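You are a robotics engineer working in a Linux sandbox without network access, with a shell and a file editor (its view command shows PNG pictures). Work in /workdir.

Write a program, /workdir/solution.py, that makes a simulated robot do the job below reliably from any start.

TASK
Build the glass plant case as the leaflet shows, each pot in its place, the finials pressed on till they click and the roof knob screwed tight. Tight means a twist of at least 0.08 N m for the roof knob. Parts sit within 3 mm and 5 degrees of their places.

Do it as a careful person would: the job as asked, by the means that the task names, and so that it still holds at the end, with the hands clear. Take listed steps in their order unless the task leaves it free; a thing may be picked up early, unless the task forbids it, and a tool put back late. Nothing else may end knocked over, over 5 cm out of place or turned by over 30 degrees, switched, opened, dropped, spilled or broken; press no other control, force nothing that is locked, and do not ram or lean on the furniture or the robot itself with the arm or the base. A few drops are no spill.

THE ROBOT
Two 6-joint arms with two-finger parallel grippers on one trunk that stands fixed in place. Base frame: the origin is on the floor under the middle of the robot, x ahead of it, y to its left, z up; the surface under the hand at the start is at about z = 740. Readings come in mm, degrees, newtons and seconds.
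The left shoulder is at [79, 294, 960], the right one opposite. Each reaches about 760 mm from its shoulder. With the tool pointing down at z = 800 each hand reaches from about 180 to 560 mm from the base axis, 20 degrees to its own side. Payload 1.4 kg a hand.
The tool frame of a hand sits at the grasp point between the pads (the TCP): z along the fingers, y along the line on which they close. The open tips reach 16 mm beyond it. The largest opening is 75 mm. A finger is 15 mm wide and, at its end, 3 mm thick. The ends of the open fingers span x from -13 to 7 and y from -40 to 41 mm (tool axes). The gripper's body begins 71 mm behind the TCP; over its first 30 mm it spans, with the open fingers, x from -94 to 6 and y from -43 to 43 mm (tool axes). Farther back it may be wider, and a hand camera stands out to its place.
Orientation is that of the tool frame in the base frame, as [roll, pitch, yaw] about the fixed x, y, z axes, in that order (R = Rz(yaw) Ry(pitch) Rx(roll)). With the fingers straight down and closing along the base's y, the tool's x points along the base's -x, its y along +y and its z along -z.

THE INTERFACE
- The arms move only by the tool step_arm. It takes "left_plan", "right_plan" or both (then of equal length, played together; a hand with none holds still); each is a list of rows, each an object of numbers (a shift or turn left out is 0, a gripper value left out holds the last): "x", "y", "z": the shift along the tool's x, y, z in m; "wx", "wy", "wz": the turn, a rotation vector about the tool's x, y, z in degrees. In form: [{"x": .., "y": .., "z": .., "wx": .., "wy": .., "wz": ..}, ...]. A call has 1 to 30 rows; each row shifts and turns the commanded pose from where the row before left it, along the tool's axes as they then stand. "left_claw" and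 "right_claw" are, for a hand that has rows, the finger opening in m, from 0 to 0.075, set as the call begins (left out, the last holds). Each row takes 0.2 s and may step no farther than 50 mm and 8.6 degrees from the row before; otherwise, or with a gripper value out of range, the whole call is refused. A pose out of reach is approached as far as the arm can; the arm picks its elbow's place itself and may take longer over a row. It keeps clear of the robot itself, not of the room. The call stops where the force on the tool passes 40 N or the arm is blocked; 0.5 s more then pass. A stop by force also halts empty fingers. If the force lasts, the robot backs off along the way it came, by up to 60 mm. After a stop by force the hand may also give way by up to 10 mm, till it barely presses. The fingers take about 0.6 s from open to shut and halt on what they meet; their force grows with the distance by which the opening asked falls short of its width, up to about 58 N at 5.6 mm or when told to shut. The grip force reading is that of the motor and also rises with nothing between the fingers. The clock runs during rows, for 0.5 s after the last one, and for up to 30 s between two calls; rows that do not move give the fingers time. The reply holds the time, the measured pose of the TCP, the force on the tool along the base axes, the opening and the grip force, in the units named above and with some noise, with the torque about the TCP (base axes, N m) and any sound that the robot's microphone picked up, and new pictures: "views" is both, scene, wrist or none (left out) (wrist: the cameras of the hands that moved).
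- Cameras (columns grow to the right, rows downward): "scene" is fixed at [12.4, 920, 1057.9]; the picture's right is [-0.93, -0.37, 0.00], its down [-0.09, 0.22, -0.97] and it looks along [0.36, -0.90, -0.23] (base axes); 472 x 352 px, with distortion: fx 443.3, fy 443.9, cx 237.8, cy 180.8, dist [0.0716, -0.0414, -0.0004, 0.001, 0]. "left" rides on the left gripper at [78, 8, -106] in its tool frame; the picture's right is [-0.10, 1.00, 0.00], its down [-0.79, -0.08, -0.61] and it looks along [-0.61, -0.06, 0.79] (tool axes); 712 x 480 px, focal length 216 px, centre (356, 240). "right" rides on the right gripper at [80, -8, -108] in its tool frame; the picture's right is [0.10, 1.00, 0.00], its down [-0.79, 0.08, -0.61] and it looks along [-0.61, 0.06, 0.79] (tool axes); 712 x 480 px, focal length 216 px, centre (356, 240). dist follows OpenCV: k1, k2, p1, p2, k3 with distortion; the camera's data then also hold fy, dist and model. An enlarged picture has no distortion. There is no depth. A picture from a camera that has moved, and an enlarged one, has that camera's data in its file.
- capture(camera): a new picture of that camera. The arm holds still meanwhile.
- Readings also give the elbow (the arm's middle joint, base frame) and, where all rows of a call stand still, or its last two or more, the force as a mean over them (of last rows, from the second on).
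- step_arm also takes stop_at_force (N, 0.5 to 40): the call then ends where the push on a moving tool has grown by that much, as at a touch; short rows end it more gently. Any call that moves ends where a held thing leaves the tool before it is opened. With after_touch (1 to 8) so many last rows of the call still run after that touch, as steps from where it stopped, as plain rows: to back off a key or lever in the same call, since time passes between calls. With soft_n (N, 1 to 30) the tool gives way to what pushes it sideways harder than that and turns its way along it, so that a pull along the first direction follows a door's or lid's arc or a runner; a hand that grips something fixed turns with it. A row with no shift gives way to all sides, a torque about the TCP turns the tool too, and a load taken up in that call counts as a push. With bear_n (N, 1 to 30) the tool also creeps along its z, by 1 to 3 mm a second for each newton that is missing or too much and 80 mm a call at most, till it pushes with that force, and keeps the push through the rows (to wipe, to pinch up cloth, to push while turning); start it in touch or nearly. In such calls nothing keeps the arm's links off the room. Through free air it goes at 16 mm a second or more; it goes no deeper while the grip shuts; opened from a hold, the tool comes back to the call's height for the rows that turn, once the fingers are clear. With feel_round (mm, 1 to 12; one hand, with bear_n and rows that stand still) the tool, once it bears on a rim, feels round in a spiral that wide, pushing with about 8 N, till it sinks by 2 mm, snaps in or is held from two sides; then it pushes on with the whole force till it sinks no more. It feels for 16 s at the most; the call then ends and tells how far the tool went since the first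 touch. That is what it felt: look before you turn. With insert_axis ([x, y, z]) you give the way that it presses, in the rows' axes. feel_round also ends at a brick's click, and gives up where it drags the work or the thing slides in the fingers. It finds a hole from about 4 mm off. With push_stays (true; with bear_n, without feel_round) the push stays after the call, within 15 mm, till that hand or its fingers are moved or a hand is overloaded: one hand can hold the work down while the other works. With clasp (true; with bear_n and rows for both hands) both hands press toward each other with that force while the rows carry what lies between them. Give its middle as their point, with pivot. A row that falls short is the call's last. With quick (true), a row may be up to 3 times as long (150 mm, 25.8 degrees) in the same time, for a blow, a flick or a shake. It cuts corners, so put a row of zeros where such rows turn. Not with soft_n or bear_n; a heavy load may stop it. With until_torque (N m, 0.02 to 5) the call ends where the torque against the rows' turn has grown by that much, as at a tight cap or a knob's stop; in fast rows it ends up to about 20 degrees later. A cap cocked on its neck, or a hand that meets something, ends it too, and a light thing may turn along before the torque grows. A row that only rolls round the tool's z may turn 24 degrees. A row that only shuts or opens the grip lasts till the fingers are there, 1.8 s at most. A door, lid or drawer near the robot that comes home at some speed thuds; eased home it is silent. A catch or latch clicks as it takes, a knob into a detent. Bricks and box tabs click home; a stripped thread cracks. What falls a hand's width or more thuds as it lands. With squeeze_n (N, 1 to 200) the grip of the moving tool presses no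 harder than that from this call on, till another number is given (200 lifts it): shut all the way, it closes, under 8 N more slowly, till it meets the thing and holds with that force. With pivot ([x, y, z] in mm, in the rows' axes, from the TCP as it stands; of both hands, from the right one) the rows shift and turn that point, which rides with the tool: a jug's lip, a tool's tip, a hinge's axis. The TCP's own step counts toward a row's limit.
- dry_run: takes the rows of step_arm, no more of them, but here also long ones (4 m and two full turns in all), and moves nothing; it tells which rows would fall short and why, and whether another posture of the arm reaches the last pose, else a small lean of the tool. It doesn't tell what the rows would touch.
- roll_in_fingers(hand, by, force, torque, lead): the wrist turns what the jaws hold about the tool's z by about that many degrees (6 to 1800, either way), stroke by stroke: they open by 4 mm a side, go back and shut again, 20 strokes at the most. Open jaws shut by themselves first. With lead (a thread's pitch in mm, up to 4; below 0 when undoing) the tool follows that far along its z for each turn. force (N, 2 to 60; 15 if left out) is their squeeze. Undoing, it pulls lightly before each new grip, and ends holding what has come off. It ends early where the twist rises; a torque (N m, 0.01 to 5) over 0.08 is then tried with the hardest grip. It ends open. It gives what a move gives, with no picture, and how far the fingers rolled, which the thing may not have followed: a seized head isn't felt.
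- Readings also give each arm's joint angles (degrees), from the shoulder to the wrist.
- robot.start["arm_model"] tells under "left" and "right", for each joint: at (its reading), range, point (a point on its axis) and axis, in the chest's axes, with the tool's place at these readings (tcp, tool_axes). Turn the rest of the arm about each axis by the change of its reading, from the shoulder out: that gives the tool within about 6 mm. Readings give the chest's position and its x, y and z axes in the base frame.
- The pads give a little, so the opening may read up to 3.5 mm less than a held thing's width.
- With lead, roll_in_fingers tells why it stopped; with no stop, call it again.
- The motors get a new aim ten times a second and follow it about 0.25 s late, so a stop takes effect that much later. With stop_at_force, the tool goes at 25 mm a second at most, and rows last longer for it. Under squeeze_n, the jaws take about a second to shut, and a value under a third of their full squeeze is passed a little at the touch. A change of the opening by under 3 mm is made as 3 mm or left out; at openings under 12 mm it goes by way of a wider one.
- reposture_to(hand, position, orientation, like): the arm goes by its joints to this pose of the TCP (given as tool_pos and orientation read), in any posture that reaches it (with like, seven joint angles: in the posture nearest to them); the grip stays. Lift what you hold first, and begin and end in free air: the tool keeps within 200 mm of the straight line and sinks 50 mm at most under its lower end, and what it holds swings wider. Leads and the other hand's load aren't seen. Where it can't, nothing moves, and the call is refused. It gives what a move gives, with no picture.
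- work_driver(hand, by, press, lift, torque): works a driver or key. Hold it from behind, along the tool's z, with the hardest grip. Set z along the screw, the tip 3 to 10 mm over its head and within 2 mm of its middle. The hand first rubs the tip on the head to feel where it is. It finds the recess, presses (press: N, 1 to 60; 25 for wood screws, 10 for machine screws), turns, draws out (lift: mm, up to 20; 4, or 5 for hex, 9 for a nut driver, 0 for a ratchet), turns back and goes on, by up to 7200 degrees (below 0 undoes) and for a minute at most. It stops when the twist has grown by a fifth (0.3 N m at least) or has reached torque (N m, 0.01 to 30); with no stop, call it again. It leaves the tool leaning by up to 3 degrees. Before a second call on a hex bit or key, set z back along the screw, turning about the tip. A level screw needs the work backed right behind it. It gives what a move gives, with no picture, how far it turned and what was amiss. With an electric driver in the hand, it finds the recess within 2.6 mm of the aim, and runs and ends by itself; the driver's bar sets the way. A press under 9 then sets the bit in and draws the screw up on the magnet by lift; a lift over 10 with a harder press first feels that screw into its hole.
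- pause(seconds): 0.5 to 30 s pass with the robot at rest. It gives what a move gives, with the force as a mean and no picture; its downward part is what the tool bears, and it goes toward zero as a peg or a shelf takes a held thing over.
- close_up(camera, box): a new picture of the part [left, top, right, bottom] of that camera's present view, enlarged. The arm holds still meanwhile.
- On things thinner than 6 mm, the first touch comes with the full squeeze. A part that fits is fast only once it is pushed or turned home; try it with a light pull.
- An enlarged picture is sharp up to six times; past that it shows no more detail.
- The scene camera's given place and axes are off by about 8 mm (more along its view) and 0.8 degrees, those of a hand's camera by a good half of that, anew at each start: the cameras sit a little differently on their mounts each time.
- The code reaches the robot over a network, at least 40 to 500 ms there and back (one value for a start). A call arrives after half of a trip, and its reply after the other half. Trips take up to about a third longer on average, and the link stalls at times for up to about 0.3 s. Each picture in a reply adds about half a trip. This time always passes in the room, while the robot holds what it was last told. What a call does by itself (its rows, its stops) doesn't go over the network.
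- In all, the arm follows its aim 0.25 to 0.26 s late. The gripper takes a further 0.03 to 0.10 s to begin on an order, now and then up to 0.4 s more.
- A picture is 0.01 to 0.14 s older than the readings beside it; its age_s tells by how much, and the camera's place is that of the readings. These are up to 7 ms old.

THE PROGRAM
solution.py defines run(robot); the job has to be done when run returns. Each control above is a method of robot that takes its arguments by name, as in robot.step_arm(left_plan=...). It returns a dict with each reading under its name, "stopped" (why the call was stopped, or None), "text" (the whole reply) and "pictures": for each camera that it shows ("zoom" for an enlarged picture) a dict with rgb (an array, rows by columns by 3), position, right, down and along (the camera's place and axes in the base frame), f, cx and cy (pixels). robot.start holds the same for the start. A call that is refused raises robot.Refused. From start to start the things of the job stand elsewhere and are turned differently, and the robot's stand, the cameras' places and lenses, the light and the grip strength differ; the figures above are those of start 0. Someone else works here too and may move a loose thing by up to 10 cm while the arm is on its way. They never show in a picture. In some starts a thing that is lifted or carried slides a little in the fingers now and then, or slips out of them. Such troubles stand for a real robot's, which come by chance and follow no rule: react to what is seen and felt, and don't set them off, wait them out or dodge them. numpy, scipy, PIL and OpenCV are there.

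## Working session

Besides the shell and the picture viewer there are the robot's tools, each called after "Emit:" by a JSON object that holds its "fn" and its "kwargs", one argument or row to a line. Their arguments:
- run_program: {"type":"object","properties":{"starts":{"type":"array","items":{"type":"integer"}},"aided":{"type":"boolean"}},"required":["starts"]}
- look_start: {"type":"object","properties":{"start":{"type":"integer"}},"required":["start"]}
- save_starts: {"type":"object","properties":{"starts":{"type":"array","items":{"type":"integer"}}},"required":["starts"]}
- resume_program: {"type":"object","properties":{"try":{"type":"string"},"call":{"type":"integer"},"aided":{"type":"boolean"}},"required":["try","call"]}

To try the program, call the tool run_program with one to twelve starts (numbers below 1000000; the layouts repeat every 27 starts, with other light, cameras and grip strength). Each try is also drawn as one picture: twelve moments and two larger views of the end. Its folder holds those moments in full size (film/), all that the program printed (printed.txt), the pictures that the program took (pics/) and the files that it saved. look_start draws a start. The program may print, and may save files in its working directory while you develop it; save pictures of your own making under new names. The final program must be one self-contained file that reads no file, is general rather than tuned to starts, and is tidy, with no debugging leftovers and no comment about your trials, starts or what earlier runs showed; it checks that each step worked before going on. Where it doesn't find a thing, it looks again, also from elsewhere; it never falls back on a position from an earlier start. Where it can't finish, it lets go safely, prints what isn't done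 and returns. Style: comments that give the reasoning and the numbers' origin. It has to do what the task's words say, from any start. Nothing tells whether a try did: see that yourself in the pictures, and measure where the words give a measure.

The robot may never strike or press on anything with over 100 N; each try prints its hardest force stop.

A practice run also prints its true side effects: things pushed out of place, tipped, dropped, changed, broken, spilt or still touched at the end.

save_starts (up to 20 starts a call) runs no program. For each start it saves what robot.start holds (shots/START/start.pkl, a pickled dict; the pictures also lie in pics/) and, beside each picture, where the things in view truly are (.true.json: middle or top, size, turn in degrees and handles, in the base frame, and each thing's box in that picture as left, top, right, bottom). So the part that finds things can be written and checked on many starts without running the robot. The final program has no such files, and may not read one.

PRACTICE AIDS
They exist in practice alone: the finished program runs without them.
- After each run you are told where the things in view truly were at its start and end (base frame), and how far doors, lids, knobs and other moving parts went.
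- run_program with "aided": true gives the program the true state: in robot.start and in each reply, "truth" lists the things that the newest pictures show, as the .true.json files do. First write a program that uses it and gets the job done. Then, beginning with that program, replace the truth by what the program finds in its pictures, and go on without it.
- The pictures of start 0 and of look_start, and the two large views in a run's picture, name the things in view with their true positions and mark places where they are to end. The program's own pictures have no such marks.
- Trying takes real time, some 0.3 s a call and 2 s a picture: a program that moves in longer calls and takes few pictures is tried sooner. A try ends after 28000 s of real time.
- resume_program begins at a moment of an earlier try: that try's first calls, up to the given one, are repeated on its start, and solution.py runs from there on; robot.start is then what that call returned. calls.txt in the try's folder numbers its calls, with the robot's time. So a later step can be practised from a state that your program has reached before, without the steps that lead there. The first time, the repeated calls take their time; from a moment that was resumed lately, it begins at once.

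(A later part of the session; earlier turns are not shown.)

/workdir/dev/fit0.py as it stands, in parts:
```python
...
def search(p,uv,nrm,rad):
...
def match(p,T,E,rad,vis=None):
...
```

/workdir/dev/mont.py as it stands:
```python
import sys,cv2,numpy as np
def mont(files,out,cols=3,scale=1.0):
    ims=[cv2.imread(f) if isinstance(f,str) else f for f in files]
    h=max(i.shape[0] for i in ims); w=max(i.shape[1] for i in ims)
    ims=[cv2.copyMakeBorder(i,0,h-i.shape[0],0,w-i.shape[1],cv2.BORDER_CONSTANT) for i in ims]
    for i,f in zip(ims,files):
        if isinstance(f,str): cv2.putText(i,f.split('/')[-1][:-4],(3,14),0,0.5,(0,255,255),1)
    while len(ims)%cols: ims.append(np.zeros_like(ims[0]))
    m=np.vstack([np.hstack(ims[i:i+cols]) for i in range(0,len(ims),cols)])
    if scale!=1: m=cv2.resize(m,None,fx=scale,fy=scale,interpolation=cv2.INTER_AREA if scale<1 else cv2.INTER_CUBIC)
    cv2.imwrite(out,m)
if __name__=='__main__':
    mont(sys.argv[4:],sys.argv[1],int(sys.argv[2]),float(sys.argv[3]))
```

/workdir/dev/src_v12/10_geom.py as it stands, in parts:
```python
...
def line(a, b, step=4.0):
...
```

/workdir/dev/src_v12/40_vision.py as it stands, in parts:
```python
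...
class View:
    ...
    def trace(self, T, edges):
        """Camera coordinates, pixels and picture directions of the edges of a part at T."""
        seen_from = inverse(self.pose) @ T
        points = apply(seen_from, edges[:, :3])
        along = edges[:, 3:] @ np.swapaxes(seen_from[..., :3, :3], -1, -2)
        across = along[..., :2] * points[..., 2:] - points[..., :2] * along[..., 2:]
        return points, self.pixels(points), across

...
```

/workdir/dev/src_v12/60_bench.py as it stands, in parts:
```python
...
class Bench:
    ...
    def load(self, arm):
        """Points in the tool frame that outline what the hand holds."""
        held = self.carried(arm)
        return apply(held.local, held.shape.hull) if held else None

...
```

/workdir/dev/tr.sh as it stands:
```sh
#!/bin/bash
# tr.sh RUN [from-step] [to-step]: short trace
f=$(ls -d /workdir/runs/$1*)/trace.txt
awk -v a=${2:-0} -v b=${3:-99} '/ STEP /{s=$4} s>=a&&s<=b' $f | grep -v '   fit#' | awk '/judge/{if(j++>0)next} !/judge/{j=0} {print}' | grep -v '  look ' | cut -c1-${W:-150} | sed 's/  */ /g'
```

```bash
cd /workdir; sed -n 1,200p dev/src/70_plan.py
```

```text
# ---------------------------------------------------------------------------------------------
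# Planning: which hand takes a part in which way, and where the plinth has to stand for that
# ---------------------------------------------------------------------------------------------

LIFT = 26  # a part is lifted straight by this much: the holders' holes are up to 20 mm deep
THREAD = 5.2  # how far the knob sinks as it is screwed on, in about six turns
DETOUR = 0.9  # the cost of putting a part down on the way; an easy hold costs about 0.3


class Seat:
    """A place for a part, on the table or in a `base`.

    entry:  how far above that place the part may first touch what guides it
    aim:    how well it has to be aimed there
    home:   a part that comes to rest lower than this is in; one that rests higher is caught
    guides: the kinds of things in the base that tell best where the place is
    """

    def __init__(self, local, base=None, entry=0.0, aim=0.8, home=3.5, guides=()):
        self.local, self.base = local, base
        self.entry, self.aim, self.home, self.guides = entry, aim, home, guides

    @property
    def pose(self):
        return self.base.pose @ self.local if self.base else self.local


class Leg:
    """One carry: the arm, its pose in the part's frame, its opening, and the seat with the spin
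    about z at which the part arrives there. `choice` is the hold's place in a table of costs."""

    def __init__(self, arm, grip, opening, seat, spin=np.eye(4), choice=None):
        self.arm, self.grip, self.opening = arm, grip, opening
        self.seat, self.spin, self.choice = seat, spin, choice


def raked(thing, frames):
    """Where the middle of a small part ends when the frame that lies round it is moved there."""
    inside = np.clip(place_of(inverse(frames), thing.middle), (-57, -32, 0), (57, 32, 40))
    return (frames[..., :3, :3] @ inside[..., None])[..., 0] + frames[..., :3, 3]


class Planner(Survey):
    def __init__(self, robot):
        super().__init__(robot)
        plinth = self.plinth
        self.kept_clear = []  # solids over the ways of the plinth and the rack
        self.coming = np.zeros((0, PLANES, 4))  # the room that the finished case will take
        self.rack_home = None  # where the rack stood before it was pulled
        self.rng = np.random.default_rng(0)
        self.sockets = [Seat(shift(x, y, 7), plinth, 17, home=6) for x, y in SOCKETS]
        # A pane has to pass the posts' pins, which end 131 mm above the plinth's top.
        groove = functools.partial(Seat, base=plinth, entry=131, home=5, guides=(PLINTH, POST))
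        self.grooves = {LONG_PANE: [groove(shift(0, y, 24)) for y in (55, -55)],
                        SHORT_PANE: [groove(flat_pose(x, 0, 24, 90)) for x in (80, -80)]}
        self.pins = [Seat(shift(x, y, 144), plinth, 11, home=6, guides=(FRAME, POST)) for x, y in SOCKETS]
        self.seats = {GRID: Seat(shift(z=6), plinth, 18, 1.1),
                      FRAME: Seat(shift(z=134), plinth, 21, 1.0, guides=(POST,)),
                      ROOF: Seat(shift(z=137), plinth, 29, 1.1, 3, (FRAME,)),
                      KNOB: Seat(shift(z=199.5 + THREAD), plinth, 3, 0.6, 1.3, (FRAME, FINIAL))}
        slots = [Seat(pane.local, self.rack, 20, home=6) for pane in self.panes]
        holes = [Seat(post.local, self.stand, 17, home=6) for post in self.posts]
        self.holes = {POST: holes + self.sockets, SHORT_PANE: slots[:2], LONG_PANE: slots[2:]}

    def ease(self, kind, poses, rise, solids=None):
        """Costs [pose, arm, spin, grip] of holding a thing at these poses: for joints near their
        limits, a leaning hand and, if solids are given, little room and a blocked view."""
        poses = np.reshape(poses, (-1, 4, 4))
        upright = lean_of(poses[0]) < 45
        spins = kind.spins if upright else kind.spins[:1]
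        usable = kind.level | (not upright)
        tools = poses[:, None, None] @ spins[:, None] @ kind.grips[usable]
        path = np.array([tools, tools @ shift(z=-kind.back), raised(tools, rise)])
        costs = np.full((len(poses), 2, len(spins), len(usable)), np.inf)
        for index, arm in enumerate(self.arms):
            q = arm.joints_for(path)
            slack = arm.kin.slack(q).min(0)
            cost = np.where(slack > 1.5, np.exp(-np.abs(slack) / 7), np.inf) + ((180 - lean_of(tools)) / 90) ** 2
            for opening in np.unique(kind.openings) if solids is not None else ():
                some = np.isfinite(cost) & (kind.openings[usable] == opening)
                if some.any():
                    room = self.clearance(arm, q[:, some], opening, solids).reshape(3, -1).min(0)
                    cost[some] += np.where(room > -1, 0.9 * np.exp(-np.abs(room + 1) / 4), np.inf)
                    eyes = place_of(path[1][some], arm.model.given_mount[:3, 3])
                    cost[some] += np.mean([hidden(solids, point, eyes, -1)
                                           for point in apply(poses[0], thinned(kind.shape.hull, 7))], 0)
            costs[:, index][..., usable] = cost
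        costs[..., kind.exact:] += 0.15
        return costs + 0.6 * kind.askew

    def takeable(self, thing, solids):
        return np.isfinite(self.ease(thing.kind, thing.pose, LIFT, solids)).any()

    def loose(self):
        """The parts that lie on the table by themselves."""
        return [thing for thing in self.things
                if len(thing.kind.grips) and not (thing.base or thing.lost or thing is self.plinth)]

    def is_free(self, seat):
        return all(norm(thing.pose[:3, 3] - seat.pose[:3, 3]) > 5 for thing in self.things)

    def ground(self, without=()):
        """The things on the table as plain boxes."""
        return [thing.shape.bounds @ inverse(thing.pose) for thing in self.things
                if not (thing in without or thing.base or thing.lost)]

    def spots(self, thing):
        """Free seats where a part may be put down and taken anew. Room that is kept clear is only
        used if there is no other."""
        holes = [seat for seat in self.holes.get(thing.kind, ()) if self.is_free(seat)]
        if thing.kind in self.holes and (thing.kind is not POST or thing.base in (self.stand, self.plinth)):
            return holes
        x, y, yaw = self.rng.uniform((200, -560, 0), (680, 600, 360), (16000, 3)).T
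        yaw[::2] = 90 * np.round(yaw[::2] / 90)  # a large part fits best along the table's edge
        stances = np.array([thing.kind.stances[0], thing.stance(thing.pose)])
        poses = flat_pose(x, y, TABLE, yaw) @ stances[self.rng.integers(0, 2, len(x))]
        poses = poses[norm(poses[:, :2, 3] - thing.pose[:2, 3], axis=1) > 15]
        for avoided in (self.ground([thing]), self.kept_clear):
            free = poses
            for point in (thing.shape.middle, *self.rng.permutation(thing.shape.filling)):
                points = footprint(place_of(free, point))
                free = free[(depth_outside(np.array(avoided), points) > 12) & (self.on_mat(points) > 3)]
            poses = free if len(free) > 2 or avoided is not self.kept_clear else poses
        return holes + [Seat(pose, aim=4, home=6) for pose in poses[:200]]

    def plan(self, thing, seat, detour=DETOUR, failed=(), held=None):
        """The next leg towards the seat: straight there, or to a spot where it can be taken in a
        better way or by the other hand. Without a seat, just to any free spot. The legs that have
        `failed` blur the costs, so that they are not tried over and over. `held` is the leg under way."""
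        kind, now = thing.kind, self.solids([thing])
        later = now if seat else np.concatenate([now, self.coming])

        def costs_at(seat, solids=now):
            costs = self.ease(kind, seat.pose, max(seat.entry + 12, LIFT), solids)[0]
            if seat is self.seats[KNOB]:  # the hand has to go on turning from there
                costs = costs + 0.15 * sum(np.isinf(np.roll(costs, spins, 1)) for spins in range(1, 11))
            if seat.base:
                costs[..., kind.exact:] = np.inf
            for leg in filter(None, failed):
                costs[leg.choice[0], :, leg.choice[2]] += 0.6 if leg.seat is seat else 0.15
            return costs + self.rng.uniform(0, 0.15 * len(failed), costs.shape)

        def exposure(pose):
            way = np.linspace(pose[:3, 3], seat.pose[:3, 3] if seat else pose[:3, 3], 12)
            return kind.brass * self.hazard(way).mean() * (norm(way[-1] - way[0]) + 50) / 250

        if held:
            here = np.full((2, kind.fold, len(kind.grips)), np.inf)
            here[held.choice] = 0
        else:
            here = costs_at(Seat(thing.pose))
        start, best = here.min(1), (np.inf,)
        if seat:
            there = costs_at(seat)
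            end = there.min(1)
            best = ((start + end).min() + exposure(thing.pose), seat, there)

        def by_way_of(spot, costs):
            hold = costs.min(-2)
            onward = (hold + end).min((-2, -1)) if seat else hold.min((-2, -1))
            # Where no single stop will do, one that gets the part into easy reach is a step ahead,
            # the more so if it can be stood upright from there.
            ahead = (hold + np.where(kind.level & (lean_of(kind.grips) > 120), 4, 6)).min((-2, -1))
            return (start + hold).min((-2, -1)) + np.minimum(onward, ahead) + detour + exposure(spot.pose)

        if not seat or best[0] > start.min() + end.min() + detour:
            spots = self.spots(thing)
            rough = [by_way_of(spot, self.ease(kind, spot.pose, LIFT)[0]) for spot in spots]
            for count, index in enumerate(np.argsort(rough)[:60]):
                costs = costs_at(spots[index], later)
                best = min(best, (by_way_of(spots[index], costs), spots[index], costs), key=lambda way: way[0])
                if count >= 8 and best[0] < 5:
                    break
        if not np.isfinite(best[0]):
            raise Trouble("no hand can carry the %s" % thing.name)
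        _, seat, there = best
        arm, grip = np.unravel_index((start + there.min(1)).argmin(), start.shape)
        first, last = here[arm, :, grip].argmin(), there[arm, :, grip].argmin()
        return Leg(self.arms[arm], kind.spins[first] @ kind.grips[grip], kind.openings[grip], seat,
                   kind.spins[last] @ inverse(kind.spins[first]), (arm, first, grip))

    def hardest(self, kind, seats):
        """Of the free seats the one that is hardest to reach: it goes first, while there is room."""
        seats = [seat for seat in seats if self.is_free(seat)]
        costs = self.ease(kind, [seat.pose for seat in seats], seats[0].entry + 12)
        waiting = [thing.pose for thing in self.things if thing.kind is kind and thing.base is not self.plinth]
        arm = self.ease(kind, waiting, LIFT).min((0, 2, 3)).argmin()
        return seats[costs[:, arm, :, :kind.exact].min((1, 2)).argmax()]

    def turnable(self, arm, tools, knob):
        q = arm.joints_for(tools)
        return (arm.kin.slack(q) > 2) & (self.clearance(arm, q, 40, self.solids([knob])) > 1)

    def stroke(self, knob):
        """The arm and the tool poses for the longest clockwise turn of the knob. The fingers are
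        44 mm off the wrist's axis, so turning takes reach, of which a leaning hand has more. They
        hold deep, since the knob will sink."""
        ways = []
```

```bash
cd /workdir; cat dev/xdev.py | head -150; W=170 dev/tr.sh 064_start$(ls runs | grep ^064 | head -1 | sed 's/.*start//') 18 18 | head -50
```

```text
# ======================= development harness (never in the final file) =======================
import pickle,time,os,traceback,json
np.set_printoptions(precision=2,suppress=True,linewidth=200)
CFG=json.load(open('/workdir/dev/cfg.json'))
T0=time.time(); LOGF=open('trace.txt','w'); PICS=[0]
def log(*a): print('[%d %.0fs]'%(Proxy.calls,time.time()-T0),*a,file=LOGF,flush=True)
class Proxy:
    calls=0
    def __init__(s,robot,start): s.robot,s.start,s.Refused=robot,start,robot.Refused
    def __getattr__(s,name):
        f=getattr(s.robot,name)
        def call(**k):
            r=f(**k); Proxy.calls+=1; Proxy.last=r
            extra=[l for l in r['text'].split('\n') if not l.startswith(('left_','right_','clock','chest','left joints','right joints','stops so far'))] if name!='close_up' else []
            if r.get('stopped') or extra: log('  !',name,r.get('stopped'),extra)
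            return r
        return call
def state(job):
    ref=lambda b:None if b is None else ('arm',job.arms.index(b)) if b in job.arms else ('thing',job.things.index(b))
    return dict(things=[(t.name,t.local,ref(t.base)) for t in job.things],arms=[(a.model.errors,a.aim,a.q,a.width,a.parked) for a in job.arms],
        attrs={k:v for k,v in vars(job).items() if k in('mat','span','barred','kept_clear','coming','front','rack_home')},start=job.arms[0].robot.start,calls=Proxy.calls)
def restore(job,st):
    for t,(n,l,b) in zip(job.things,st['things']): t.name,t.local,t.base=n,l,(None if b is None else (job.arms if b[0]=='arm' else job.things)[b[1]])
    for a,v in zip(job.arms,st['arms']): a.model.errors,a.aim,a.q,a.width,a.parked=v
    if job.roof.base: job.roof.local[2,3]=137
    vars(job).update(st['attrs'])
    if job.span is None and job.mat is not None: job.span=job.mat[:,1].min()-25,job.mat[:,1].max()+25
def drawn(view,shape,T):
    img=np.ascontiguousarray(view.rgb[:,:,::-1]); E=visible_edges(shape,T,view)
    if len(E):
        px,n,_=edge_slopes(view,T,E); o,f=view.edge_offsets(px,n,2)
        for (u,v),ok in zip(px,f&(abs(o)<1.1)): cv2.circle(img,(int(round(u*8)),int(round(v*8))),7,(255,0,255) if ok else (255,255,0),-1,cv2.LINE_AA,3)
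    return img
_fit=fit_pose; WHO=['']
def fit_pose(shape,guess,doubt,views,rough=True):
    f=_fit(shape,guess,doubt,views,rough)
    if WHO[0]:
        PICS[0]+=1; d=shift(*guess[:3,3]); d=to_vector(inverse(d)@f.pose@inverse(guess)@d)
        log('   fit#%d'%PICS[0],WHO[0],'sh %.2f n %d su %.1f'%(f.share,f.count,f.surprise),'d',d,'sd',f.spread)
        cv2.imwrite('f%03d.jpg'%PICS[0],np.hstack([drawn(v,shape,f.pose) for v in views]))
        if CFG.get('keep'): pickle.dump((guess,doubt,[(v.rgb,v.f,v.centre,v.pose,v.blockers) for v in views],WHO[0],f.pose),open('f%03d.pkl'%PICS[0],'wb'))
    return f
def wrap(cls,name,before=None,after=None):
    f=getattr(cls,name)
    def g(self,*a,**k):
        if before: before(self,*a,**k)
        try: r=f(self,*a,**k)
        finally:
            if name in('see','lift_clear','check_seated'): WHO[0]=''
        if after: after(self,r,*a,**k)
        return r
    setattr(cls,name,g)
def _leg(s,l,t=None,*a,**k):
    if l is None: return log(' no leg')
    t=t if isinstance(t,Thing) else s.plinth; A=t.pose@l.grip; B=l.seat.pose@l.spin@l.grip
    log(' leg',t.name,l.arm.hand,'from',A[:3,3].round(),'lean %.0f'%(180-lean_of(A)),'to',B[:3,3].round(),'lean %.0f'%(180-lean_of(B)),l.seat.base.name if l.seat.base else 'table')
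wrap(Job,'plan',after=_leg); wrap(Job,'best_site',after=_leg)
wrap(Job,'see',before=lambda s,things,*a,**k:WHO.__setitem__(0,things[0].name+('(held)' if things[0].base in s.arms else '')))
wrap(Job,'lift_clear',before=lambda s,arm,t,*a:WHO.__setitem__(0,t.name+'(lifted)'))
wrap(Job,'check_seated',before=lambda s,arm,t,*a:WHO.__setitem__(0,t.name+'(seated)'))
wrap(Job,'came_along',after=lambda s,r,*a:r and log('  CAME ALONG'))
wrap(Job,'lower',after=lambda s,h,arm,*a:log('  lowered h %.1f lag %.1f'%(h,arm.lag),'F',arm.force))
wrap(Job,'look_at',after=lambda s,v,p,*a,**k:log('  look',np.round(p)))
wrap(Job,'find',after=lambda s,r,things,*a:log(' find',things[0].name,r,*[np.round(t.middle[:2]) for t in things]))
wrap(Job,'judge',after=lambda s,r,t,g,views,*a:len(views)==1 and r[0]>.3 and log('    judge',t.name,'%.2f'%r[0],r[1][:3,3],r[2]))
def _knob(s,r,arm,knob):
    log('  first turn done, joints',arm.q,'F',arm.force,'Tz',arm.twist)
    if CFG.get('moves'):
        try: g=s.see_both(arm,knob,s.seats[KNOB]); log('  knob rel seat',to_vector(inverse(g)@knob.pose))
        except Trouble: pass
wrap(Job,'start_thread',before=lambda s,arm,knob:log('  first turn from',arm.q),after=_knob)
wrap(Job,'see_both',after=lambda s,g,arm,t,seat:CFG.get('moves') and log('   rel seat',place_of(inverse(g)@t.pose,(0,0,0))))
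_tr=Trouble.__init__
class Halt(Exception): pass
NTR=[0]; JOB=[None]
def _trouble(s,*a):
    log('  TROUBLE',*a); _tr(s,*a); NTR[0]+='no hand can' not in a[0]
    pickle.dump(state(JOB[0]),open('tr%04d.pkl'%Proxy.calls,'wb'))
    if NTR[0]>=CFG.get('halt',999): raise Halt(*a)
Trouble.__init__=_trouble
def _play(a,r,rows,opening=None,**k):
    if CFG.get('moves'): log('      mv',len(rows),'at',a.pose[:3,3],'lag',a.pose[:3,3]-a.aimed[:3,3],'rot %.1f'%gap(a.pose,a.aimed)[1],'F',a.force,'w',a.width,'Tz',a.twist)
wrap(Arm,'play',after=_play)
DROP=str(CFG.get('drop','')).split(',')
def _drop(s,r,t,leg):
    n=t.name.split()[-1]
    if n in DROP and t.base is leg.arm:
        DROP.remove(n); log('  DROP',t.name); leg.arm.held_width=200; leg.arm.play([np.zeros(6)]*2,leg.arm.width+9)
wrap(Job,'take',after=_drop)
def run(robot):
    st=pickle.load(open(CFG['ck'],'rb')) if CFG.get('ck') and robot.start['clock']>0 else None

    log('begin',time.strftime('%H:%M:%S'))
    job=JOB[0]=Job(Proxy(robot,st['start'] if st else robot.start)); first=0
    if st: restore(job,st); Proxy.calls=st['calls']; first=st['step']
    try:
        for i,(name,step) in enumerate(list(job.steps())+[('end',lambda:None)]):
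            if i<first: continue
            pickle.dump(dict(state(job),step=i),open('ck%02d.pkl'%i,'wb')); log('STEP',i,name)
            if i>=CFG.get('until',99): break
            if CFG.get('extra') and i==CFG.get('extra_at',first): exec(open(CFG['extra']).read(),dict(globals(),job=job)); break
            step()
        print('reached step',i,'calls',Proxy.calls,'real %.0f'%(time.time()-T0),'cpu %.0f'%time.process_time())
    except Exception: print('step',i,name,'call',Proxy.calls,traceback.format_exc()[-700:])
[436 989s] STEP 18 the finials
[436 991s] leg finial left from [ 246. -213. 758.] lean 20 to [581. 200. 758.] lean 20 table
[439 999s] judge finial 0.99 [ 258.5 -221.11 747.61] [0.33 0.33 0.33]
[451 1026s] lowered h -1.3 lag 3.1 F [3.3 1.1 6.7]
[453 1030s] leg finial left from [581. 196. 756.] lean 50 to [427. 108. 903.] lean 40 plinth
[455 1033s] judge finial 0.91 [589.03 214.01 745.92] [0.33 0.33 0.33]
[472 1066s] lowered h 3.6 lag 6.6 F [-0.6 0.9 3.9]
[474 1075s] leg finial left from [425. 101. 904.] lean 15 to [425. 101. 904.] lean 15 plinth
[482 1092s] ! step_arm None ['heard: snap']
```

```bash
cd /workdir; python3 - <<'E'
import glob,re
for f in sorted(glob.glob('runs/0[456]*/trace.txt')):
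    L=open(f).read().split('\n'); step=-1; out=[]
    for l in L:
        m=re.search(r'STEP (\d+)',l)
        if m: step=int(m.group(1))
        if 18<=step<=21:
            c=re.match(r'\[(\d+)',l)
            m=re.search(r'leg finial (\w+) from \[(.*?)\] lean (\d+) to \[(.*?)\] lean (\d+) plinth',l)
            if m and float(m.group(2).split()[2])>880:
                out.append(' | %d:%s r%d l%s@%s'%(step,m.group(1)[0],((float(m.group(2).split()[0])-79)**2+(float(m.group(2).split()[1])-(294 if m.group(1)=='left' else -294))**2)**.5,m.group(3),c.group(1))); c0=int(c.group(1))
            if 'snap' in l: out.append(' snap+%d'%(int(c.group(1))-c0) if out else ' snap')
    if out: print(f.split('/')[1],''.join(re.sub(r'@\d+','',o) for o in out))
E
```

```text
040_start53  | 18:l r373 l15 snap+10 | 19:l r267 l15 snap+7 | 20:l r436 l15 snap+11 | 21:l r351 l15 snap+10
042_start43  | 18:l r396 l15 snap+9 | 19:l r313 l15 snap+8 | 20:r r401 l15 snap+8 | 21:r r308 l15 snap+6
046_start46  | 18:l r368 l15 snap+7 | 19:l r271 l15 snap+6 | 20:r r372 l15 snap+6 | 21:r r306 l15 snap+9
047_start49  | 18:l r380 l15 snap+11 | 19:l r271 l15 snap+9 | 20:l r435 l15 snap+11 | 21:l r345 l15 snap+9
049_start29  | 18:l r410 l15 snap+8 | 19:l r300 l15 snap+7 | 20:l r444 l15 snap+7 | 21:l r345 l15 snap+8
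052_start44  | 18:l r392 l15 snap+8 | 19:l r290 l15 snap+7 | 20:r r400 l15 snap+8 | 21:r r338 l15 snap+10
052_start47  | 18:r r443 l15 snap+10 | 19:r r373 l15 snap+6 | 20:r r350 l15 snap+6 | 21:r r256 l15 snap+6
053_start40  | 18:l r423 l15 snap+8 | 19:l r469 l30 snap+10 | 20:l r277 l15 snap+8 | 21:l r346 l15 snap+8
053_start50  | 18:l r436 l15 snap+7 | 19:l r342 l15 snap+7 | 20:r r404 l15 snap+9 | 21:r r318 l15 snap+8
053_start51  | 18:l r342 l15 snap+10 | 19:l r258 l15 snap+7 | 20:r r405 l15 snap+7 | 21:r r321 l15 snap+7
053_start52  | 18:l r356 l15 snap+8 | 19:l r249 l15 snap+7 | 20:l r416 l15 snap+11 | 21:l r328 l15 snap+11
053_start72  | 18:l r407 l15 snap+11 | 19:l r460 l15 snap+11 | 20:l r265 l15 snap+7 | 21:l r341 l15 snap+11
059_start82  | 18:l r370 l15 snap+6 | 19:l r274 l15 snap+7 | 20:l r460 l15 snap+9
059_start83  | 18:l r410 l15 snap+8 | 19:l r300 l15 snap+8 | 20:l r444 l15 snap+8 | 21:l r346 l15 snap+8
059_start84  | 18:l r378 l15 snap+7 | 19:l r293 l15 snap+8 | 20:r r361 l15 snap+7 | 21:r r280 l15 snap+7
059_start88  | 18:l r418 l15 snap+9 | 19:r r490 l30 snap+9 | 20:l r303 l15 snap+8
059_start89  | 18:l r437 l15 snap+9 | 19:r r412 l15 snap+7 | 20:r r325 l15 | 20:r r358 l15 snap+6 | 21:r r277 l15 snap+6
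059_start90  | 18:l r431 l15 snap+10 | 19:l r334 l15 snap+8 | 20:r r458 l15 snap+8 | 21:r r371 l15 snap+6
059_start92  | 18:l r257 l15 snap+7 | 19:l r403 l15 snap+9 | 20:l r220 l15 snap+7 | 21:r r332 l15 snap+8
061_start88  | 21:r r357 l15 snap+8
062_start82  | 18:l r405 l0
064_start108  | 18:l r396 l15 snap+8 | 19:r r445 l15 snap+10 | 20:l r265 l15 snap+7 | 21:r r338 l15 snap+10
064_start109  | 18:l r351 l15 snap+7 | 19:l r256 l15 snap+10 | 20:l r445 l15 snap+9 | 21:r r360 l15 snap+9
064_start112  | 18:l r434 l15 snap+8 | 19:l r478 l30 snap+10 | 20:l r287 l15 snap+8 | 21:l r353 l15 snap+10
064_start113  | 18:l r349 l15 snap+7 | 19:l r243 l15 snap+6 | 20:l r413 l15 snap+9 | 21:l r328 l15 snap+8
064_start114  | 18:l r428 l15 snap+8 | 19:r r517 l30 snap+9 | 20:l r332 l15 snap+8 | 21:r r370 l15 snap+8
064_start115  | 18:l r397 l15 snap+7 | 19:l r465 l30 snap+12 | 20:l r280 l15 snap+11 | 21:l r374 l15 snap+9
064_start118  | 18:l r382 l15 snap+10 | 19:l r233 l15 snap+7 | 20:l r427 l15 snap+10 | 21:l r300 l15 snap+8
064_start120  | 18:l r401 l15 snap+8 | 19:l r505 l30 snap+12 | 20:l r315 l15 snap+7 | 21:r r420 l15 snap+8
```

```bash
cd /workdir; sed -n 1,211p dev/src/40_vision.py; cat dev/py
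```

```text
# ---------------------------------------------------------------------------------------------
# Seeing: a part is found by laying its edges on the edges of a picture
# ---------------------------------------------------------------------------------------------

DIRECTIONS = 8  # edge directions told apart in the coarse search


class View:
    """One picture, with the camera's pose and the solids that may stand in its way."""

    def __init__(self, picture, pose, blockers=()):
        self.rgb = picture["rgb"]
        self.f = picture["f"]
        self.centre = np.array([picture["cx"], picture["cy"]]) - 0.5  # pixel 0 spans 0 to 1
        self.size = np.array(self.rgb.shape[1::-1])
        self.pose, self.eye = pose, pose[:3, 3]
        self.blockers = np.reshape(blockers, (-1, PLANES, 4))
        # The root evens out the contrast between dark and light parts.
        smooth = cv2.GaussianBlur(16 * np.sqrt(self.rgb.astype(np.float32) + 8), (0, 0), 0.9)
        dx, dy = (cv2.Sobel(smooth, -1, *order, scale=0.125) for order in ((1, 0), (0, 1)))
        # Most pixels show no edge, so the median gradient is the camera's grain.
        grain = np.median(np.sqrt((dx[::4, ::4] ** 2 + dy[::4, ::4] ** 2).sum(-1)))
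        self.faint = max(2.2 * grain, 1.5)
        # A dozen views are kept at once, so their maps are packed into small integers.
        self.gradients = [np.int16(128 * d) for d in (dx, dy)]
        self.distances = np.uint8([16 * np.sqrt(np.minimum(d, 250)) + 0.5 for d in self.distance_maps(dx, dy)])
        # Where the picture is burnt out, white on white shows no edge.
        grey = self.rgb.mean(2, dtype=np.float32)
        self.glare = cv2.erode(grey, np.ones((7, 7))) > max(0.92 * np.percentile(grey[::4, ::4], 99), 180)

    def distance_maps(self, dx, dy):
        """For each direction, the pixels to the nearest edge that runs about that way."""
        is_edge = cv2.Canny(np.int16(8 * dx), np.int16(8 * dy), 8 * self.faint, 14 * self.faint, L2gradient=True) > 0
        rows, columns = np.nonzero(is_edge)
        gx, gy = dx[rows, columns], dy[rows, columns]
        angle = 0.5 * np.arctan2(2 * (gx * gy).sum(1), (gx * gx - gy * gy).sum(1)) + np.pi / 2
        for k in range(DIRECTIONS):
            off = (angle / np.pi * DIRECTIONS - k + DIRECTIONS / 2) % DIRECTIONS
            near = np.abs(off - DIRECTIONS / 2) < 0.95
            image = np.ones(is_edge.shape, np.uint8)
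            image[rows[near], columns[near]] = 0
            yield cv2.distanceTransform(image, cv2.DIST_L2, 3)

    def behind(self, solids):
        """The same view, with more that may stand in its way."""
        other = copy.copy(self)
        other.blockers = np.concatenate([self.blockers, solids])
        return other

    def pixels(self, points):
        """Pixels of points in the camera's frame."""
        return points[..., :2] / np.maximum(points[..., 2:], 1e-3) * self.f + self.centre

    def inside(self, pixels, border=3):
        return ((pixels > border) & (pixels < self.size - 1 - border)).all(-1)

    def shows(self, points):
        """Which points are in the picture and not hidden. The blockers are grown a little, since
        they are only known to a millimetre or so."""
        local = apply(inverse(self.pose), points)
        shown = self.inside(self.pixels(local)) & (local[:, 2] > 20)
        shown[shown] = ~hidden(self.blockers, self.eye, points[shown], 0.8)
        return shown

    def colours(self, points):
        """Red, green and blue at those of the points that the picture shows."""
        shown = self.shows(points)
        columns, rows = self.pixels(apply(inverse(self.pose), points[shown])).round().astype(int).T
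        return shown, self.rgb[rows, columns] + 6.0  # so that black counts as grey

    def trace(self, T, edges):
        """Camera coordinates, pixels and picture directions of the edges of a part at T."""
        seen_from = inverse(self.pose) @ T
        points = apply(seen_from, edges[:, :3])
        along = edges[:, 3:] @ np.swapaxes(seen_from[..., :3, :3], -1, -2)
        across = along[..., :2] * points[..., 2:] - points[..., :2] * along[..., 2:]
        return points, self.pixels(points), across

    def edge_distance(self, pixels, directions):
        angle = np.arctan2(directions[..., 1], directions[..., 0])
        k = np.round(angle / np.pi * DIRECTIONS).astype(int) % DIRECTIONS
        at = np.clip(pixels + 0.5, 0, self.size - 1).astype(int)
        return (self.distances[k, at[..., 1], at[..., 0]] / np.float32(16)) ** 2

    def edge_offsets(self, pixels, normals, reach):
        """For each sample, the sub-pixel way along its normal to the likeliest edge, and whether
        there is one."""
        steps = np.arange(-reach - 1, reach + 1.1, 0.5)
        at = (pixels[:, None] + steps[:, None] * normals[:, None]).astype(np.float32)
        dx, dy = (cv2.remap(d, at, None, cv2.INTER_CUBIC) / 128 for d in self.gradients)
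        nx, ny = normals[:, 0, None, None], normals[:, 1, None, None]
        across, along = norm(dx * nx + dy * ny, axis=2), norm(dx * ny - dy * nx, axis=2)
        before, here, after = across[:, :-2], across[:, 1:-1], across[:, 2:]
        peak = (here >= before) & (here > after) & (here > self.faint) & (here > 1.7 * along[:, 1:-1])
        liking = peak * here / (here + 3 * self.faint) * np.exp(-1.5 * (steps[1:-1] / reach) ** 2)
        row, best = np.arange(len(pixels)), liking.argmax(1)
        a, b, c = before[row, best], here[row, best], after[row, best]
        return steps[best + 1] + 0.25 * (a - c) / np.minimum(a - 2 * b + c, -1e-6), peak[row, best]


def visible_edges(shape, T, view):
    """The edge samples of a shape at T which this view should show."""
    edges = shape.edges_from(place_of(inverse(T), view.eye))
    points, _, across = view.trace(T, edges)
    edges = edges[norm(across, axis=1) > 0.2 * points[:, 2]]  # not those seen end on
    return edges[view.shows(apply(T, edges[:, :3]))]


def doubt_about(T, frame, spreads):
    """Columns of small motions of the pose T, in its own axes, for independent shifts along and
    turns about the axes of another frame."""
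    relative = inverse(T) @ frame
    R, p = relative[:3, :3], relative[:3, 3]
    columns = np.zeros((6, 6))
    columns[:3, :3] = columns[3:, 3:] = R
    columns[:3, 3:] = np.radians(np.cross(p, R.T).T)
    return columns * spreads


def support(view, poses, edges, slack):
    """For each pose, the share of the samples that have an edge within about `slack` mm."""
    points, pixels, across = view.trace(poses, edges)
    allowed = np.maximum(slack * view.f / np.maximum(points[..., 2], 20), 1.8)
    near = np.maximum(1 - (view.edge_distance(pixels, across) / allowed) ** 2, 0)
    return np.where(view.inside(pixels) & (points[..., 2] > 20), near, 0.2).mean(-1)


def thinned(rows, count):
    return rows[np.linspace(0, len(rows) - 1, min(count, len(rows))).astype(int)]


def edge_slopes(view, T, edges):
    """Pixels and normals of edge samples, and how a small motion of T moves them along the normal."""
    points, pixels, across = view.trace(T, edges)
    normals = unit(np.c_[-across[:, 1], across[:, 0]])
    pull = np.c_[normals, -(normals * points[:, :2]).sum(1) / points[:, 2]] * view.f / points[:, 2:]
    pull = pull @ view.pose[:3, :3].T @ T[:3, :3]
    return pixels, normals, np.c_[pull, np.radians(np.cross(edges[:, :3], pull))]


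def settle_roughly(shape, guess, root, views):
    """Random search with a shrinking tolerance, so that no nearby wrong edge holds the fit.
    A pose is guess @ from_vector(root @ u), with u of unit spread. Gives the best few u."""
    sets = [(view, thinned(visible_edges(shape, guess, view), 110)) for view in views]
    sets = [(view, edges) for view, edges in sets if len(edges) > 5]
    if not sets:
        return np.zeros((1, 6))
    moves = np.vstack([edge_slopes(view, guess, edges)[2] @ root * view.trace(guess, edges)[0][:, 2:]
                       / view.f for view, edges in sets])  # mm per unit of u
    stiffness = moves.T @ moves / len(moves)
    slack = max(0.6 * np.sqrt(np.trace(stiffness)), 0.6)
    rng = np.random.default_rng(0)
    u = np.vstack([np.zeros(6), 1.2 * rng.standard_normal((900, 6))])
    while True:
        poses = guess @ from_vector(u @ root.T)
        score = sum(len(edges) * support(view, poses, edges, slack) for view, edges in sets)
        u = u[np.argsort(0.004 * (u ** 2).sum(1) - score / len(moves))]
        if slack <= 0.6:
            return u[:1]
        slack = max(0.55 * slack, 0.6)
        step = np.linalg.cholesky(np.linalg.inv(8 * stiffness / slack ** 2 + 3 * np.eye(6)))
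        u = np.vstack([u[:25], np.repeat(u[:25], 16, 0) + rng.standard_normal((400, 6)) @ step.T])


class Fit:
    """A fitted pose. `share` of the visible edge samples (`count` of them) lie on picture edges;
    `information` is what the pictures alone tell about the pose, `spread` what doubt is left."""

    def __init__(self, pose, share=0.0, count=0, information=None, spread=None, surprise=0.0):
        self.pose, self.share, self.count = pose, share, count
        self.information, self.spread, self.surprise = information, spread, surprise

    def good(self, share=0.5, count=25):
        return self.share >= share and self.count >= count and self.surprise < 5


def fit_pose(shape, guess, doubt, views, rough=True):
    """The pose near `guess` at which the shape's edges lie best on the views' edges. The columns
    of `doubt` say how the guess may be wrong."""
    root = np.linalg.cholesky(doubt @ doubt.T + 1e-6 * np.eye(6))
    u = settle_roughly(shape, guess, root, views)[0] if rough else np.zeros(6)
    for reach in (5, 3.5, 2.5, 2):
        T = guess @ from_vector(root @ u)
        matches, total = [], 0
        for view in views:
            edges = visible_edges(shape, T, view)
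            if len(edges):
                pixels, normals, _ = edge_slopes(view, T, edges)
                offsets, found = view.edge_offsets(pixels, normals, reach)
                matches.append((view, edges[found], (pixels + offsets[:, None] * normals)[found]))
                total += (found | ~view.glare[tuple(pixels.round().astype(int).T[::-1])]).sum()
        if sum(len(edges) for _, edges, _ in matches) < 6:
            return Fit(guess)
        for _ in range(3):
            T = guess @ from_vector(root @ u)
            misses, slopes = [], []
            for view, edges, targets in matches:
                pixels, normals, slope = edge_slopes(view, T, edges)
                misses.append(((pixels - targets) * normals).sum(1))
                slopes.append(slope)
            miss, slope = np.concatenate(misses), np.vstack(slopes)
            # Neighbouring samples err together, so each counts as good to only 1.2 pixels.
            weight = 1 / (1 + (miss / (0.3 * reach)) ** 2) / 1.2 ** 2
            information = slope.T @ (slope * weight[:, None])
            stiffness = root.T @ information @ root + np.eye(6)
            u = u - np.linalg.solve(stiffness, root.T @ slope.T @ (weight * miss) + u)
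    count = int((np.abs(miss) < 1.1).sum())
    spread = np.sqrt(np.diag(root @ np.linalg.inv(stiffness) @ root.T))
    return Fit(guess @ from_vector(root @ u), count / total, count, information, spread, norm(u))
#!/bin/bash
cd /workdir/dev; PYTHONPATH=/workdir/dev:$PYTHONPATH python3 "$@"
```

```bash
cd /workdir/dev; cat > /tmp/lines.py <<'E'
import cv2,json,numpy as np,sys
R='../runs/068_start156/pics/'
for n in (589,604,658,680):
    im=cv2.imread(R+f'{n}_zoom.png'); d=json.load(open(R+f'{n}_zoom.json'))
    g=cv2.cvtColor(im,cv2.COLOR_BGR2GRAY)
    L=cv2.createLineSegmentDetector().detect(g)[0][:,0]
    L=L[np.hypot(L[:,0]-L[:,2],L[:,1]-L[:,3])>90]
    M=np.array([d['right'],d['down'],d['along']]).T
    print(n)
    for i,l in enumerate(L):
        a,b=[M@np.array([(l[k]-d['cx'])/d['f'],(l[k+1]-d['cy'])/d['f'],1]) for k in (0,2)]
        nn=np.cross(a,b); nn/=np.linalg.norm(nn)
        yaw=np.radians(18); e=np.array([np.cos(yaw),np.sin(yaw),0]); s=np.array([-np.sin(yaw),np.cos(yaw),0])
        print('  ',i,l.round(),'elev if long %.1f'%np.degrees(np.arctan(-(nn@e)/nn[2])),'if short %.1f'%np.degrees(np.arctan(-(nn@s)/nn[2])),'off vertical %.1f'%np.degrees(np.arcsin(nn[2])))
        cv2.line(im,tuple(l[:2].astype(int)),tuple(l[2:].astype(int)),(0,0,255),1); cv2.putText(im,str(i),tuple(((l[:2]+l[2:])/2).astype(int)),0,.6,(255,0,0),2)
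    cv2.imwrite(f'/tmp/l{n}.png',im)
E
python3 /tmp/lines.py; python3 mont.py /tmp/m.png 2 1.0 /tmp/l589.png /tmp/l604.png /tmp/l658.png /tmp/l680.png
```

```text
589
   0 [ 37.  -1. 274. 191.] elev if long -5.9 if short 53.5 off vertical 36.4
   1 [193. 401. 240. 297.] elev if long -70.4 if short -64.0 off vertical 16.0
   2 [464. 478. 454. 376.] elev if long 88.1 if short 89.1 off vertical -0.8
   3 [452. 376. 273. 414.] elev if long -32.6 if short 7.6 off vertical -56.8
   4 [711. 320. 514. 362.] elev if long -32.6 if short 7.6 off vertical -56.8
   5 [561. 377. 687. 387.] elev if long -26.2 if short 24.3 off vertical 56.2
   6 [  0. 434. 232. 314.] elev if long -46.3 if short -4.8 off vertical 43.6
   7 [391. 101. 382.   0.] elev if long 86.5 if short 88.2 off vertical -1.6
   8 [275. 436. 373. 416.] elev if long -31.3 if short 7.1 off vertical 58.2
   9 [391.   1. 402. 112.] elev if long 86.1 if short 88.0 off vertical 1.8
   10 [243. 169. 119. 243.] elev if long -54.1 if short -5.0 off vertical -35.8
   11 [371.  80. 295.  -0.] elev if long -6.7 if short 63.9 off vertical -26.0
   12 [419. 131. 405.   0.] elev if long 86.0 if short 88.1 off vertical -1.8
   13 [ 10. 306.  68.  72.] elev if long -89.2 if short -88.7 off vertical 0.7
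   14 [368. 423. 277. 443.] elev if long -31.0 if short 6.8 off vertical -58.5
   15 [697. 464. 591. 454.] elev if long -21.9 if short 22.4 off vertical -60.1
   16 [671. 408. 579. 401.] elev if long -24.9 if short 23.7 off vertical -57.4
   17 [ 39.  63.  -0. 207.] elev if long -89.0 if short -88.3 off vertical -0.8
   18 [578. 397. 669. 405.] elev if long -25.1 if short 23.8 off vertical 57.2
   19 [688. 400. 562. 390.] elev if long -25.5 if short 24.0 off vertical -56.9
   20 [ 65. 221.  85. 128.] elev if long -89.4 if short -89.1 off vertical 0.5
   21 [  0. 178.  30.  73.] elev if long -89.0 if short -88.2 off vertical 0.9
   22 [711. 338. 523. 377.] elev if long -31.7 if short 7.3 off vertical -57.8
   23 [522. 375. 711. 335.] elev if long -31.8 if short 7.3 off vertical 57.7
   24 [ 74.  97.  27. 297.] elev if long -89.2 if short -88.9 off vertical -0.6
   25 [696. 459. 586. 449.] elev if long -22.2 if short 22.6 off vertical -59.8
   26 [428. 398. 277. 430.] elev if long -31.7 if short 7.2 off vertical -57.8
   27 [277. 428. 432. 395.] elev if long -31.8 if short 7.4 off vertical 57.7
   28 [ 50.  63.   1. 252.] elev if long -89.1 if short -88.5 off vertical -0.8
   29 [467. 276. 512. 361.] elev if long 30.8 if short 72.4 off vertical 17.4
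   30 [273. 191.   0. 348.] elev if long -52.2 if short -5.2 off vertical -37.8
   31 [ 55. 228.  80. 109.] elev if long -89.8 if short -89.8 off vertical 0.1
   32 [ 57. 131.  16. 303.] elev if long -89.3 if short -88.9 off vertical -0.6
   33 [490. 458. 455. 324.] elev if long 67.6 if short 81.4 off vertical -8.1
   34 [252. 350. 224. 478.] elev if long -79.6 if short -79.5 off vertical -7.4
604
   0 [711. 149. 398. 214.] elev if long -27.3 if short 5.3 off vertical -62.3
   1 [562. 411. 627. 479.] elev if long 12.6 if short 52.8 off vertical 36.8
   2 [476. 272. 537. 386.] elev if long 33.2 if short 67.2 off vertical 22.0
   3 [199. 389. 244. 289.] elev if long -62.4 if short -59.1 off vertical 21.5
   4 [544. 209. 671. 220.] elev if long -20.4 if short 21.4 off vertical 61.6
   5 [467. 423. 457. 316.] elev if long 86.3 if short 88.2 off vertical -1.6
   6 [ 2. 56. 87. 97.] elev if long -5.5 if short 36.5 off vertical 53.3
   7 [384. 387. 277. 404.] elev if long -17.8 if short 2.2 off vertical -72.1
   8 [362.  79. 253.  -1.] elev if long -5.4 if short 48.2 off vertical -41.7
   9 [382.   0. 391.  98.] elev if long 85.4 if short 87.5 off vertical 2.2
   10 [118. 311. 144. 427.] elev if long 68.2 if short 70.6 off vertical 14.8
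   11 [104. 106. 255. 180.] elev if long -5.1 if short 36.7 off vertical 53.1
   12 [203. 377. 182. 284.] elev if long 68.9 if short 73.3 off vertical -13.3
   13 [  0. 357. 117. 309.] elev if long -32.6 if short -4.5 off vertical 57.2
   14 [409. 111. 399.   0.] elev if long 85.2 if short 87.5 off vertical -2.2
   15 [ 33. 215. 103. 107.] elev if long -64.1 if short -44.5 off vertical 23.6
   16 [321. 260. 191. 286.] elev if long -25.6 if short 4.7 off vertical -64.0
   17 [278. 398. 377. 382.] elev if long -18.2 if short 2.3 off vertical 71.7
   18 [676. 297. 558. 284.] elev if long -16.2 if short 19.7 off vertical -65.3
   19 [  0. 435. 140. 413.] elev if long -18.3 if short 2.8 off vertical 71.5
   20 [  0. 154.  10.  62.] elev if long 90.0 if short 90.0 off vertical -0.0
   21 [137. 404.   0. 426.] elev if long -18.9 if short 2.9 off vertical -70.9
   22 [206. 158.   0. 257.] elev if long -39.9 if short -4.8 off vertical -49.9
   23 [671. 233. 546. 222.] elev if long -19.7 if short 21.1 off vertical -62.3
   24 [711. 167. 418. 227.] elev if long -26.4 if short 5.0 off vertical -63.3
   25 [148. 445.   0. 467.] elev if long -16.4 if short 2.0 off vertical -73.5
   26 [ 22.  68.   5. 253.] elev if long 89.8 if short 89.8 off vertical 0.1
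   27 [400. 228. 711. 165.] elev if long -26.5 if short 5.0 off vertical 63.1
   28 [546. 391. 711. 366.] elev if long -16.2 if short 1.7 off vertical 73.7
   29 [711. 371. 562. 394.] elev if long -15.9 if short 1.6 off vertical -74.0
   30 [660. 291. 562. 280.] elev if long -16.4 if short 19.9 off vertical -65.0
   31 [448. 403. 414. 229.] elev if long 72.7 if short 81.6 off vertical -7.6
   32 [463. 409. 354. 425.] elev if long -15.9 if short 1.6 off vertical -74.0
   33 [506. 478. 462. 314.] elev if long 63.5 if short 78.5 off vertical -10.6
   34 [257. 182.  -0. 299.] elev if long -37.1 if short -4.7 off vertical -52.8
   35 [419. 228. 453. 403.] elev if long 72.8 if short 81.8 off vertical 7.5
   36 [249. 372. 225. 478.] elev if long -73.9 if short -75.1 off vertical -11.1
   37 [134. 304. 165. 438.] elev if long 68.4 if short 71.3 off vertical 14.4
   38 [163. 440. 132. 306.] elev if long 68.5 if short 71.3 off vertical -14.4
   39 [711. 141. 577. 170.] elev if long -27.7 if short 5.5 off vertical -61.9
   40 [582. 172. 692. 149.] elev if long -27.5 if short 5.3 off vertical 62.1
658
   0 [568. 396. 646. 478.] elev if long 42.0 if short 47.2 off vertical 35.4
   1 [711.  78. 562. 159.] elev if long -33.1 if short 7.0 off vertical -56.4
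   2 [ 47.  16. 160.  44.] elev if long 0.4 if short 36.0 off vertical 54.0
   3 [486. 478. 475. 378.] elev if long 88.9 if short 88.4 off vertical -0.9
   4 [321.  85.   0.  42.] elev if long -6.1 if short 33.8 off vertical -55.9
   5 [162.  45. 314.  82.] elev if long 0.5 if short 36.0 off vertical 54.0
   6 [201. 402. 256. 282.] elev if long -66.4 if short -24.9 off vertical 23.2
   7 [487. 261. 549. 377.] elev if long 62.0 if short 61.8 off vertical 20.7
   8 [  1. 185. 318. 209.] elev if long -5.9 if short 26.2 off vertical 63.3
   9 [562. 160. 646. 342.] elev if long 67.3 if short 70.2 off vertical 15.3
   10 [474. 379. 467. 264.] elev if long -88.5 if short -87.8 off vertical 1.2
   11 [711. 280. 648. 144.] elev if long 68.1 if short 73.4 off vertical -13.5
   12 [288. 384. 293. 478.] elev if long 88.6 if short 86.9 off vertical 1.3
   13 [378.   0. 321.  85.] elev if long -59.6 if short -6.1 off vertical -30.4
   14 [403. 201. 595.  -0.] elev if long -48.1 if short -5.3 off vertical 41.8
   15 [544. 363. 637. 328.] elev if long -21.6 if short 3.4 off vertical 68.2
   16 [658. 146. 710. 259.] elev if long 68.2 if short 73.7 off vertical 13.3
   17 [391. 410. 290. 384.] elev if long 9.0 if short 20.9 off vertical -67.5
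   18 [183. 281.   1. 260.] elev if long -1.1 if short 22.7 off vertical -67.3
   19 [216. 366.  38. 321.] elev if long 8.9 if short 20.9 off vertical -67.6
   20 [294. 456. 474. 389.] elev if long -21.6 if short 3.3 off vertical 68.2
   21 [633. 317. 538. 354.] elev if long -22.3 if short 3.6 off vertical -67.4
   22 [  0. 334. 208. 383.] elev if long 8.5 if short 19.7 off vertical 68.8
   23 [711. 101. 587. 166.] elev if long -32.1 if short 6.5 off vertical -57.5
   24 [586. 164. 711.  98.] elev if long -32.2 if short 6.7 off vertical 57.4
   25 [163. 328.  41. 317.] elev if long -0.9 if short 19.8 off vertical -70.2
   26 [656. 364. 569. 394.] elev if long -19.3 if short 2.5 off vertical -70.6
   27 [477. 425. 336. 473.] elev if long -19.3 if short 2.5 off vertical -70.6
   28 [670. 349. 585. 167.] elev if long 67.5 if short 70.9 off vertical -14.9
   29 [710. 437. 670. 351.] elev if long 67.5 if short 70.9 off vertical -14.9
   30 [588. 167. 671. 346.] elev if long 67.5 if short 71.0 off vertical 14.8
   31 [476. 400. 303. 463.] elev if long -20.9 if short 3.1 off vertical -68.9
   32 [260. 366. 236. 478.] elev if long -76.8 if short -53.6 off vertical -12.6
   33 [426.   0. 329. 133.] elev if long -56.9 if short -6.2 off vertical -33.1
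   34 [254. 125. 157. 114.] elev if long -6.0 if short 31.0 off vertical -58.7
   35 [519. 478. 490. 368.] elev if long 78.5 if short 75.5 off vertical -9.1
680
   0 [205. 348. 253. 263.] elev if long -2.3 if short -69.3 off vertical 20.7
   1 [ 81. 477. 181. 381.] elev if long -11.9 if short -54.4 off vertical 35.3
   2 [310. 248.   1. 118.] elev if long -32.6 if short 11.7 off vertical -56.1
   3 [451. 417. 456. 325.] elev if long 84.6 if short -87.7 off vertical 2.1
   4 [445. 174. 599.  -0.] elev if long -4.1 if short -56.9 off vertical 33.1
   5 [ 82. 219.  52. 309.] elev if long -30.6 if short -82.6 off vertical -7.4
   6 [126. 199.  73. 352.] elev if long -18.3 if short -81.7 off vertical -8.2
   7 [711. 201. 479. 138.] elev if long -39.0 if short -0.2 off vertical -51.0
   8 [397. 233. 622. 286.] elev if long -32.5 if short 0.1 off vertical 57.5
   9 [ -0. 147. 125. 198.] elev if long -31.2 if short 11.2 off vertical 57.5
   10 [ 68. 342. 115. 204.] elev if long -21.2 if short -81.9 off vertical 8.0
   11 [114. 202.   0. 156.] elev if long -30.7 if short 11.0 off vertical -58.0
   12 [350. 396. 278. 340.] elev if long -30.6 if short 30.1 off vertical -50.4
   13 [317.   1. 308. 107.] elev if long 89.6 if short -89.9 off vertical -0.1
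   14 [187. 216.   1. 139.] elev if long -31.6 if short 11.3 off vertical -57.1
   15 [318. 269. 194. 219.] elev if long -31.6 if short 11.3 off vertical -57.1
   16 [  0. 137. 191. 215.] elev if long -31.7 if short 11.3 off vertical 57.0
   17 [125. 398. 188. 217.] elev if long 2.5 if short -80.2 off vertical 9.8
   18 [ 54. 312.  87. 216.] elev if long -29.5 if short -82.5 off vertical 7.5
   19 [ 89. 216.  55. 315.] elev if long -28.7 if short -82.4 off vertical -7.5
   20 [145. 412.  15. 375.] elev if long -19.7 if short 7.1 off vertical -69.3
   21 [193. 216. 312. 264.] elev if long -31.7 if short 11.3 off vertical 57.0
   22 [193. 219. 130. 400.] elev if long 4.0 if short -80.0 off vertical -10.0
   23 [190. 216. 126. 401.] elev if long 3.1 if short -80.1 off vertical -9.9
   24 [107. 397.   1. 367.] elev if long -19.9 if short 7.2 off vertical -69.1
   25 [384. 479. 262. 444.] elev if long -19.7 if short 7.1 off vertical -69.3
   26 [  0. 180.  88. 214.] elev if long -29.6 if short 10.5 off vertical 59.2
   27 [262. 439. 393. 476.] elev if long -20.0 if short 7.2 off vertical 68.9
   28 [127. 403. 191. 218.] elev if long 3.6 if short -80.1 off vertical 9.9
   29 [265. 309. 218. 478.] elev if long 40.3 if short -81.0 off vertical -8.9
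   30 [ 85. 215.   0. 182.] elev if long -29.4 if short 10.5 off vertical -59.3
   31 [395. 475. 449. 324.] elev if long 42.0 if short -72.6 off vertical 16.8
   32 [453. 326. 399. 476.] elev if long 42.1 if short -72.4 off vertical -16.9
   33 [389.  -0. 299. 163.] elev if long -2.7 if short -70.1 off vertical -19.9
   34 [711. 245. 497. 190.] elev if long -36.4 if short -0.0 off vertical -53.6
   35 [513. 478. 475. 335.] elev if long -64.9 if short 73.4 off vertical -14.1
```

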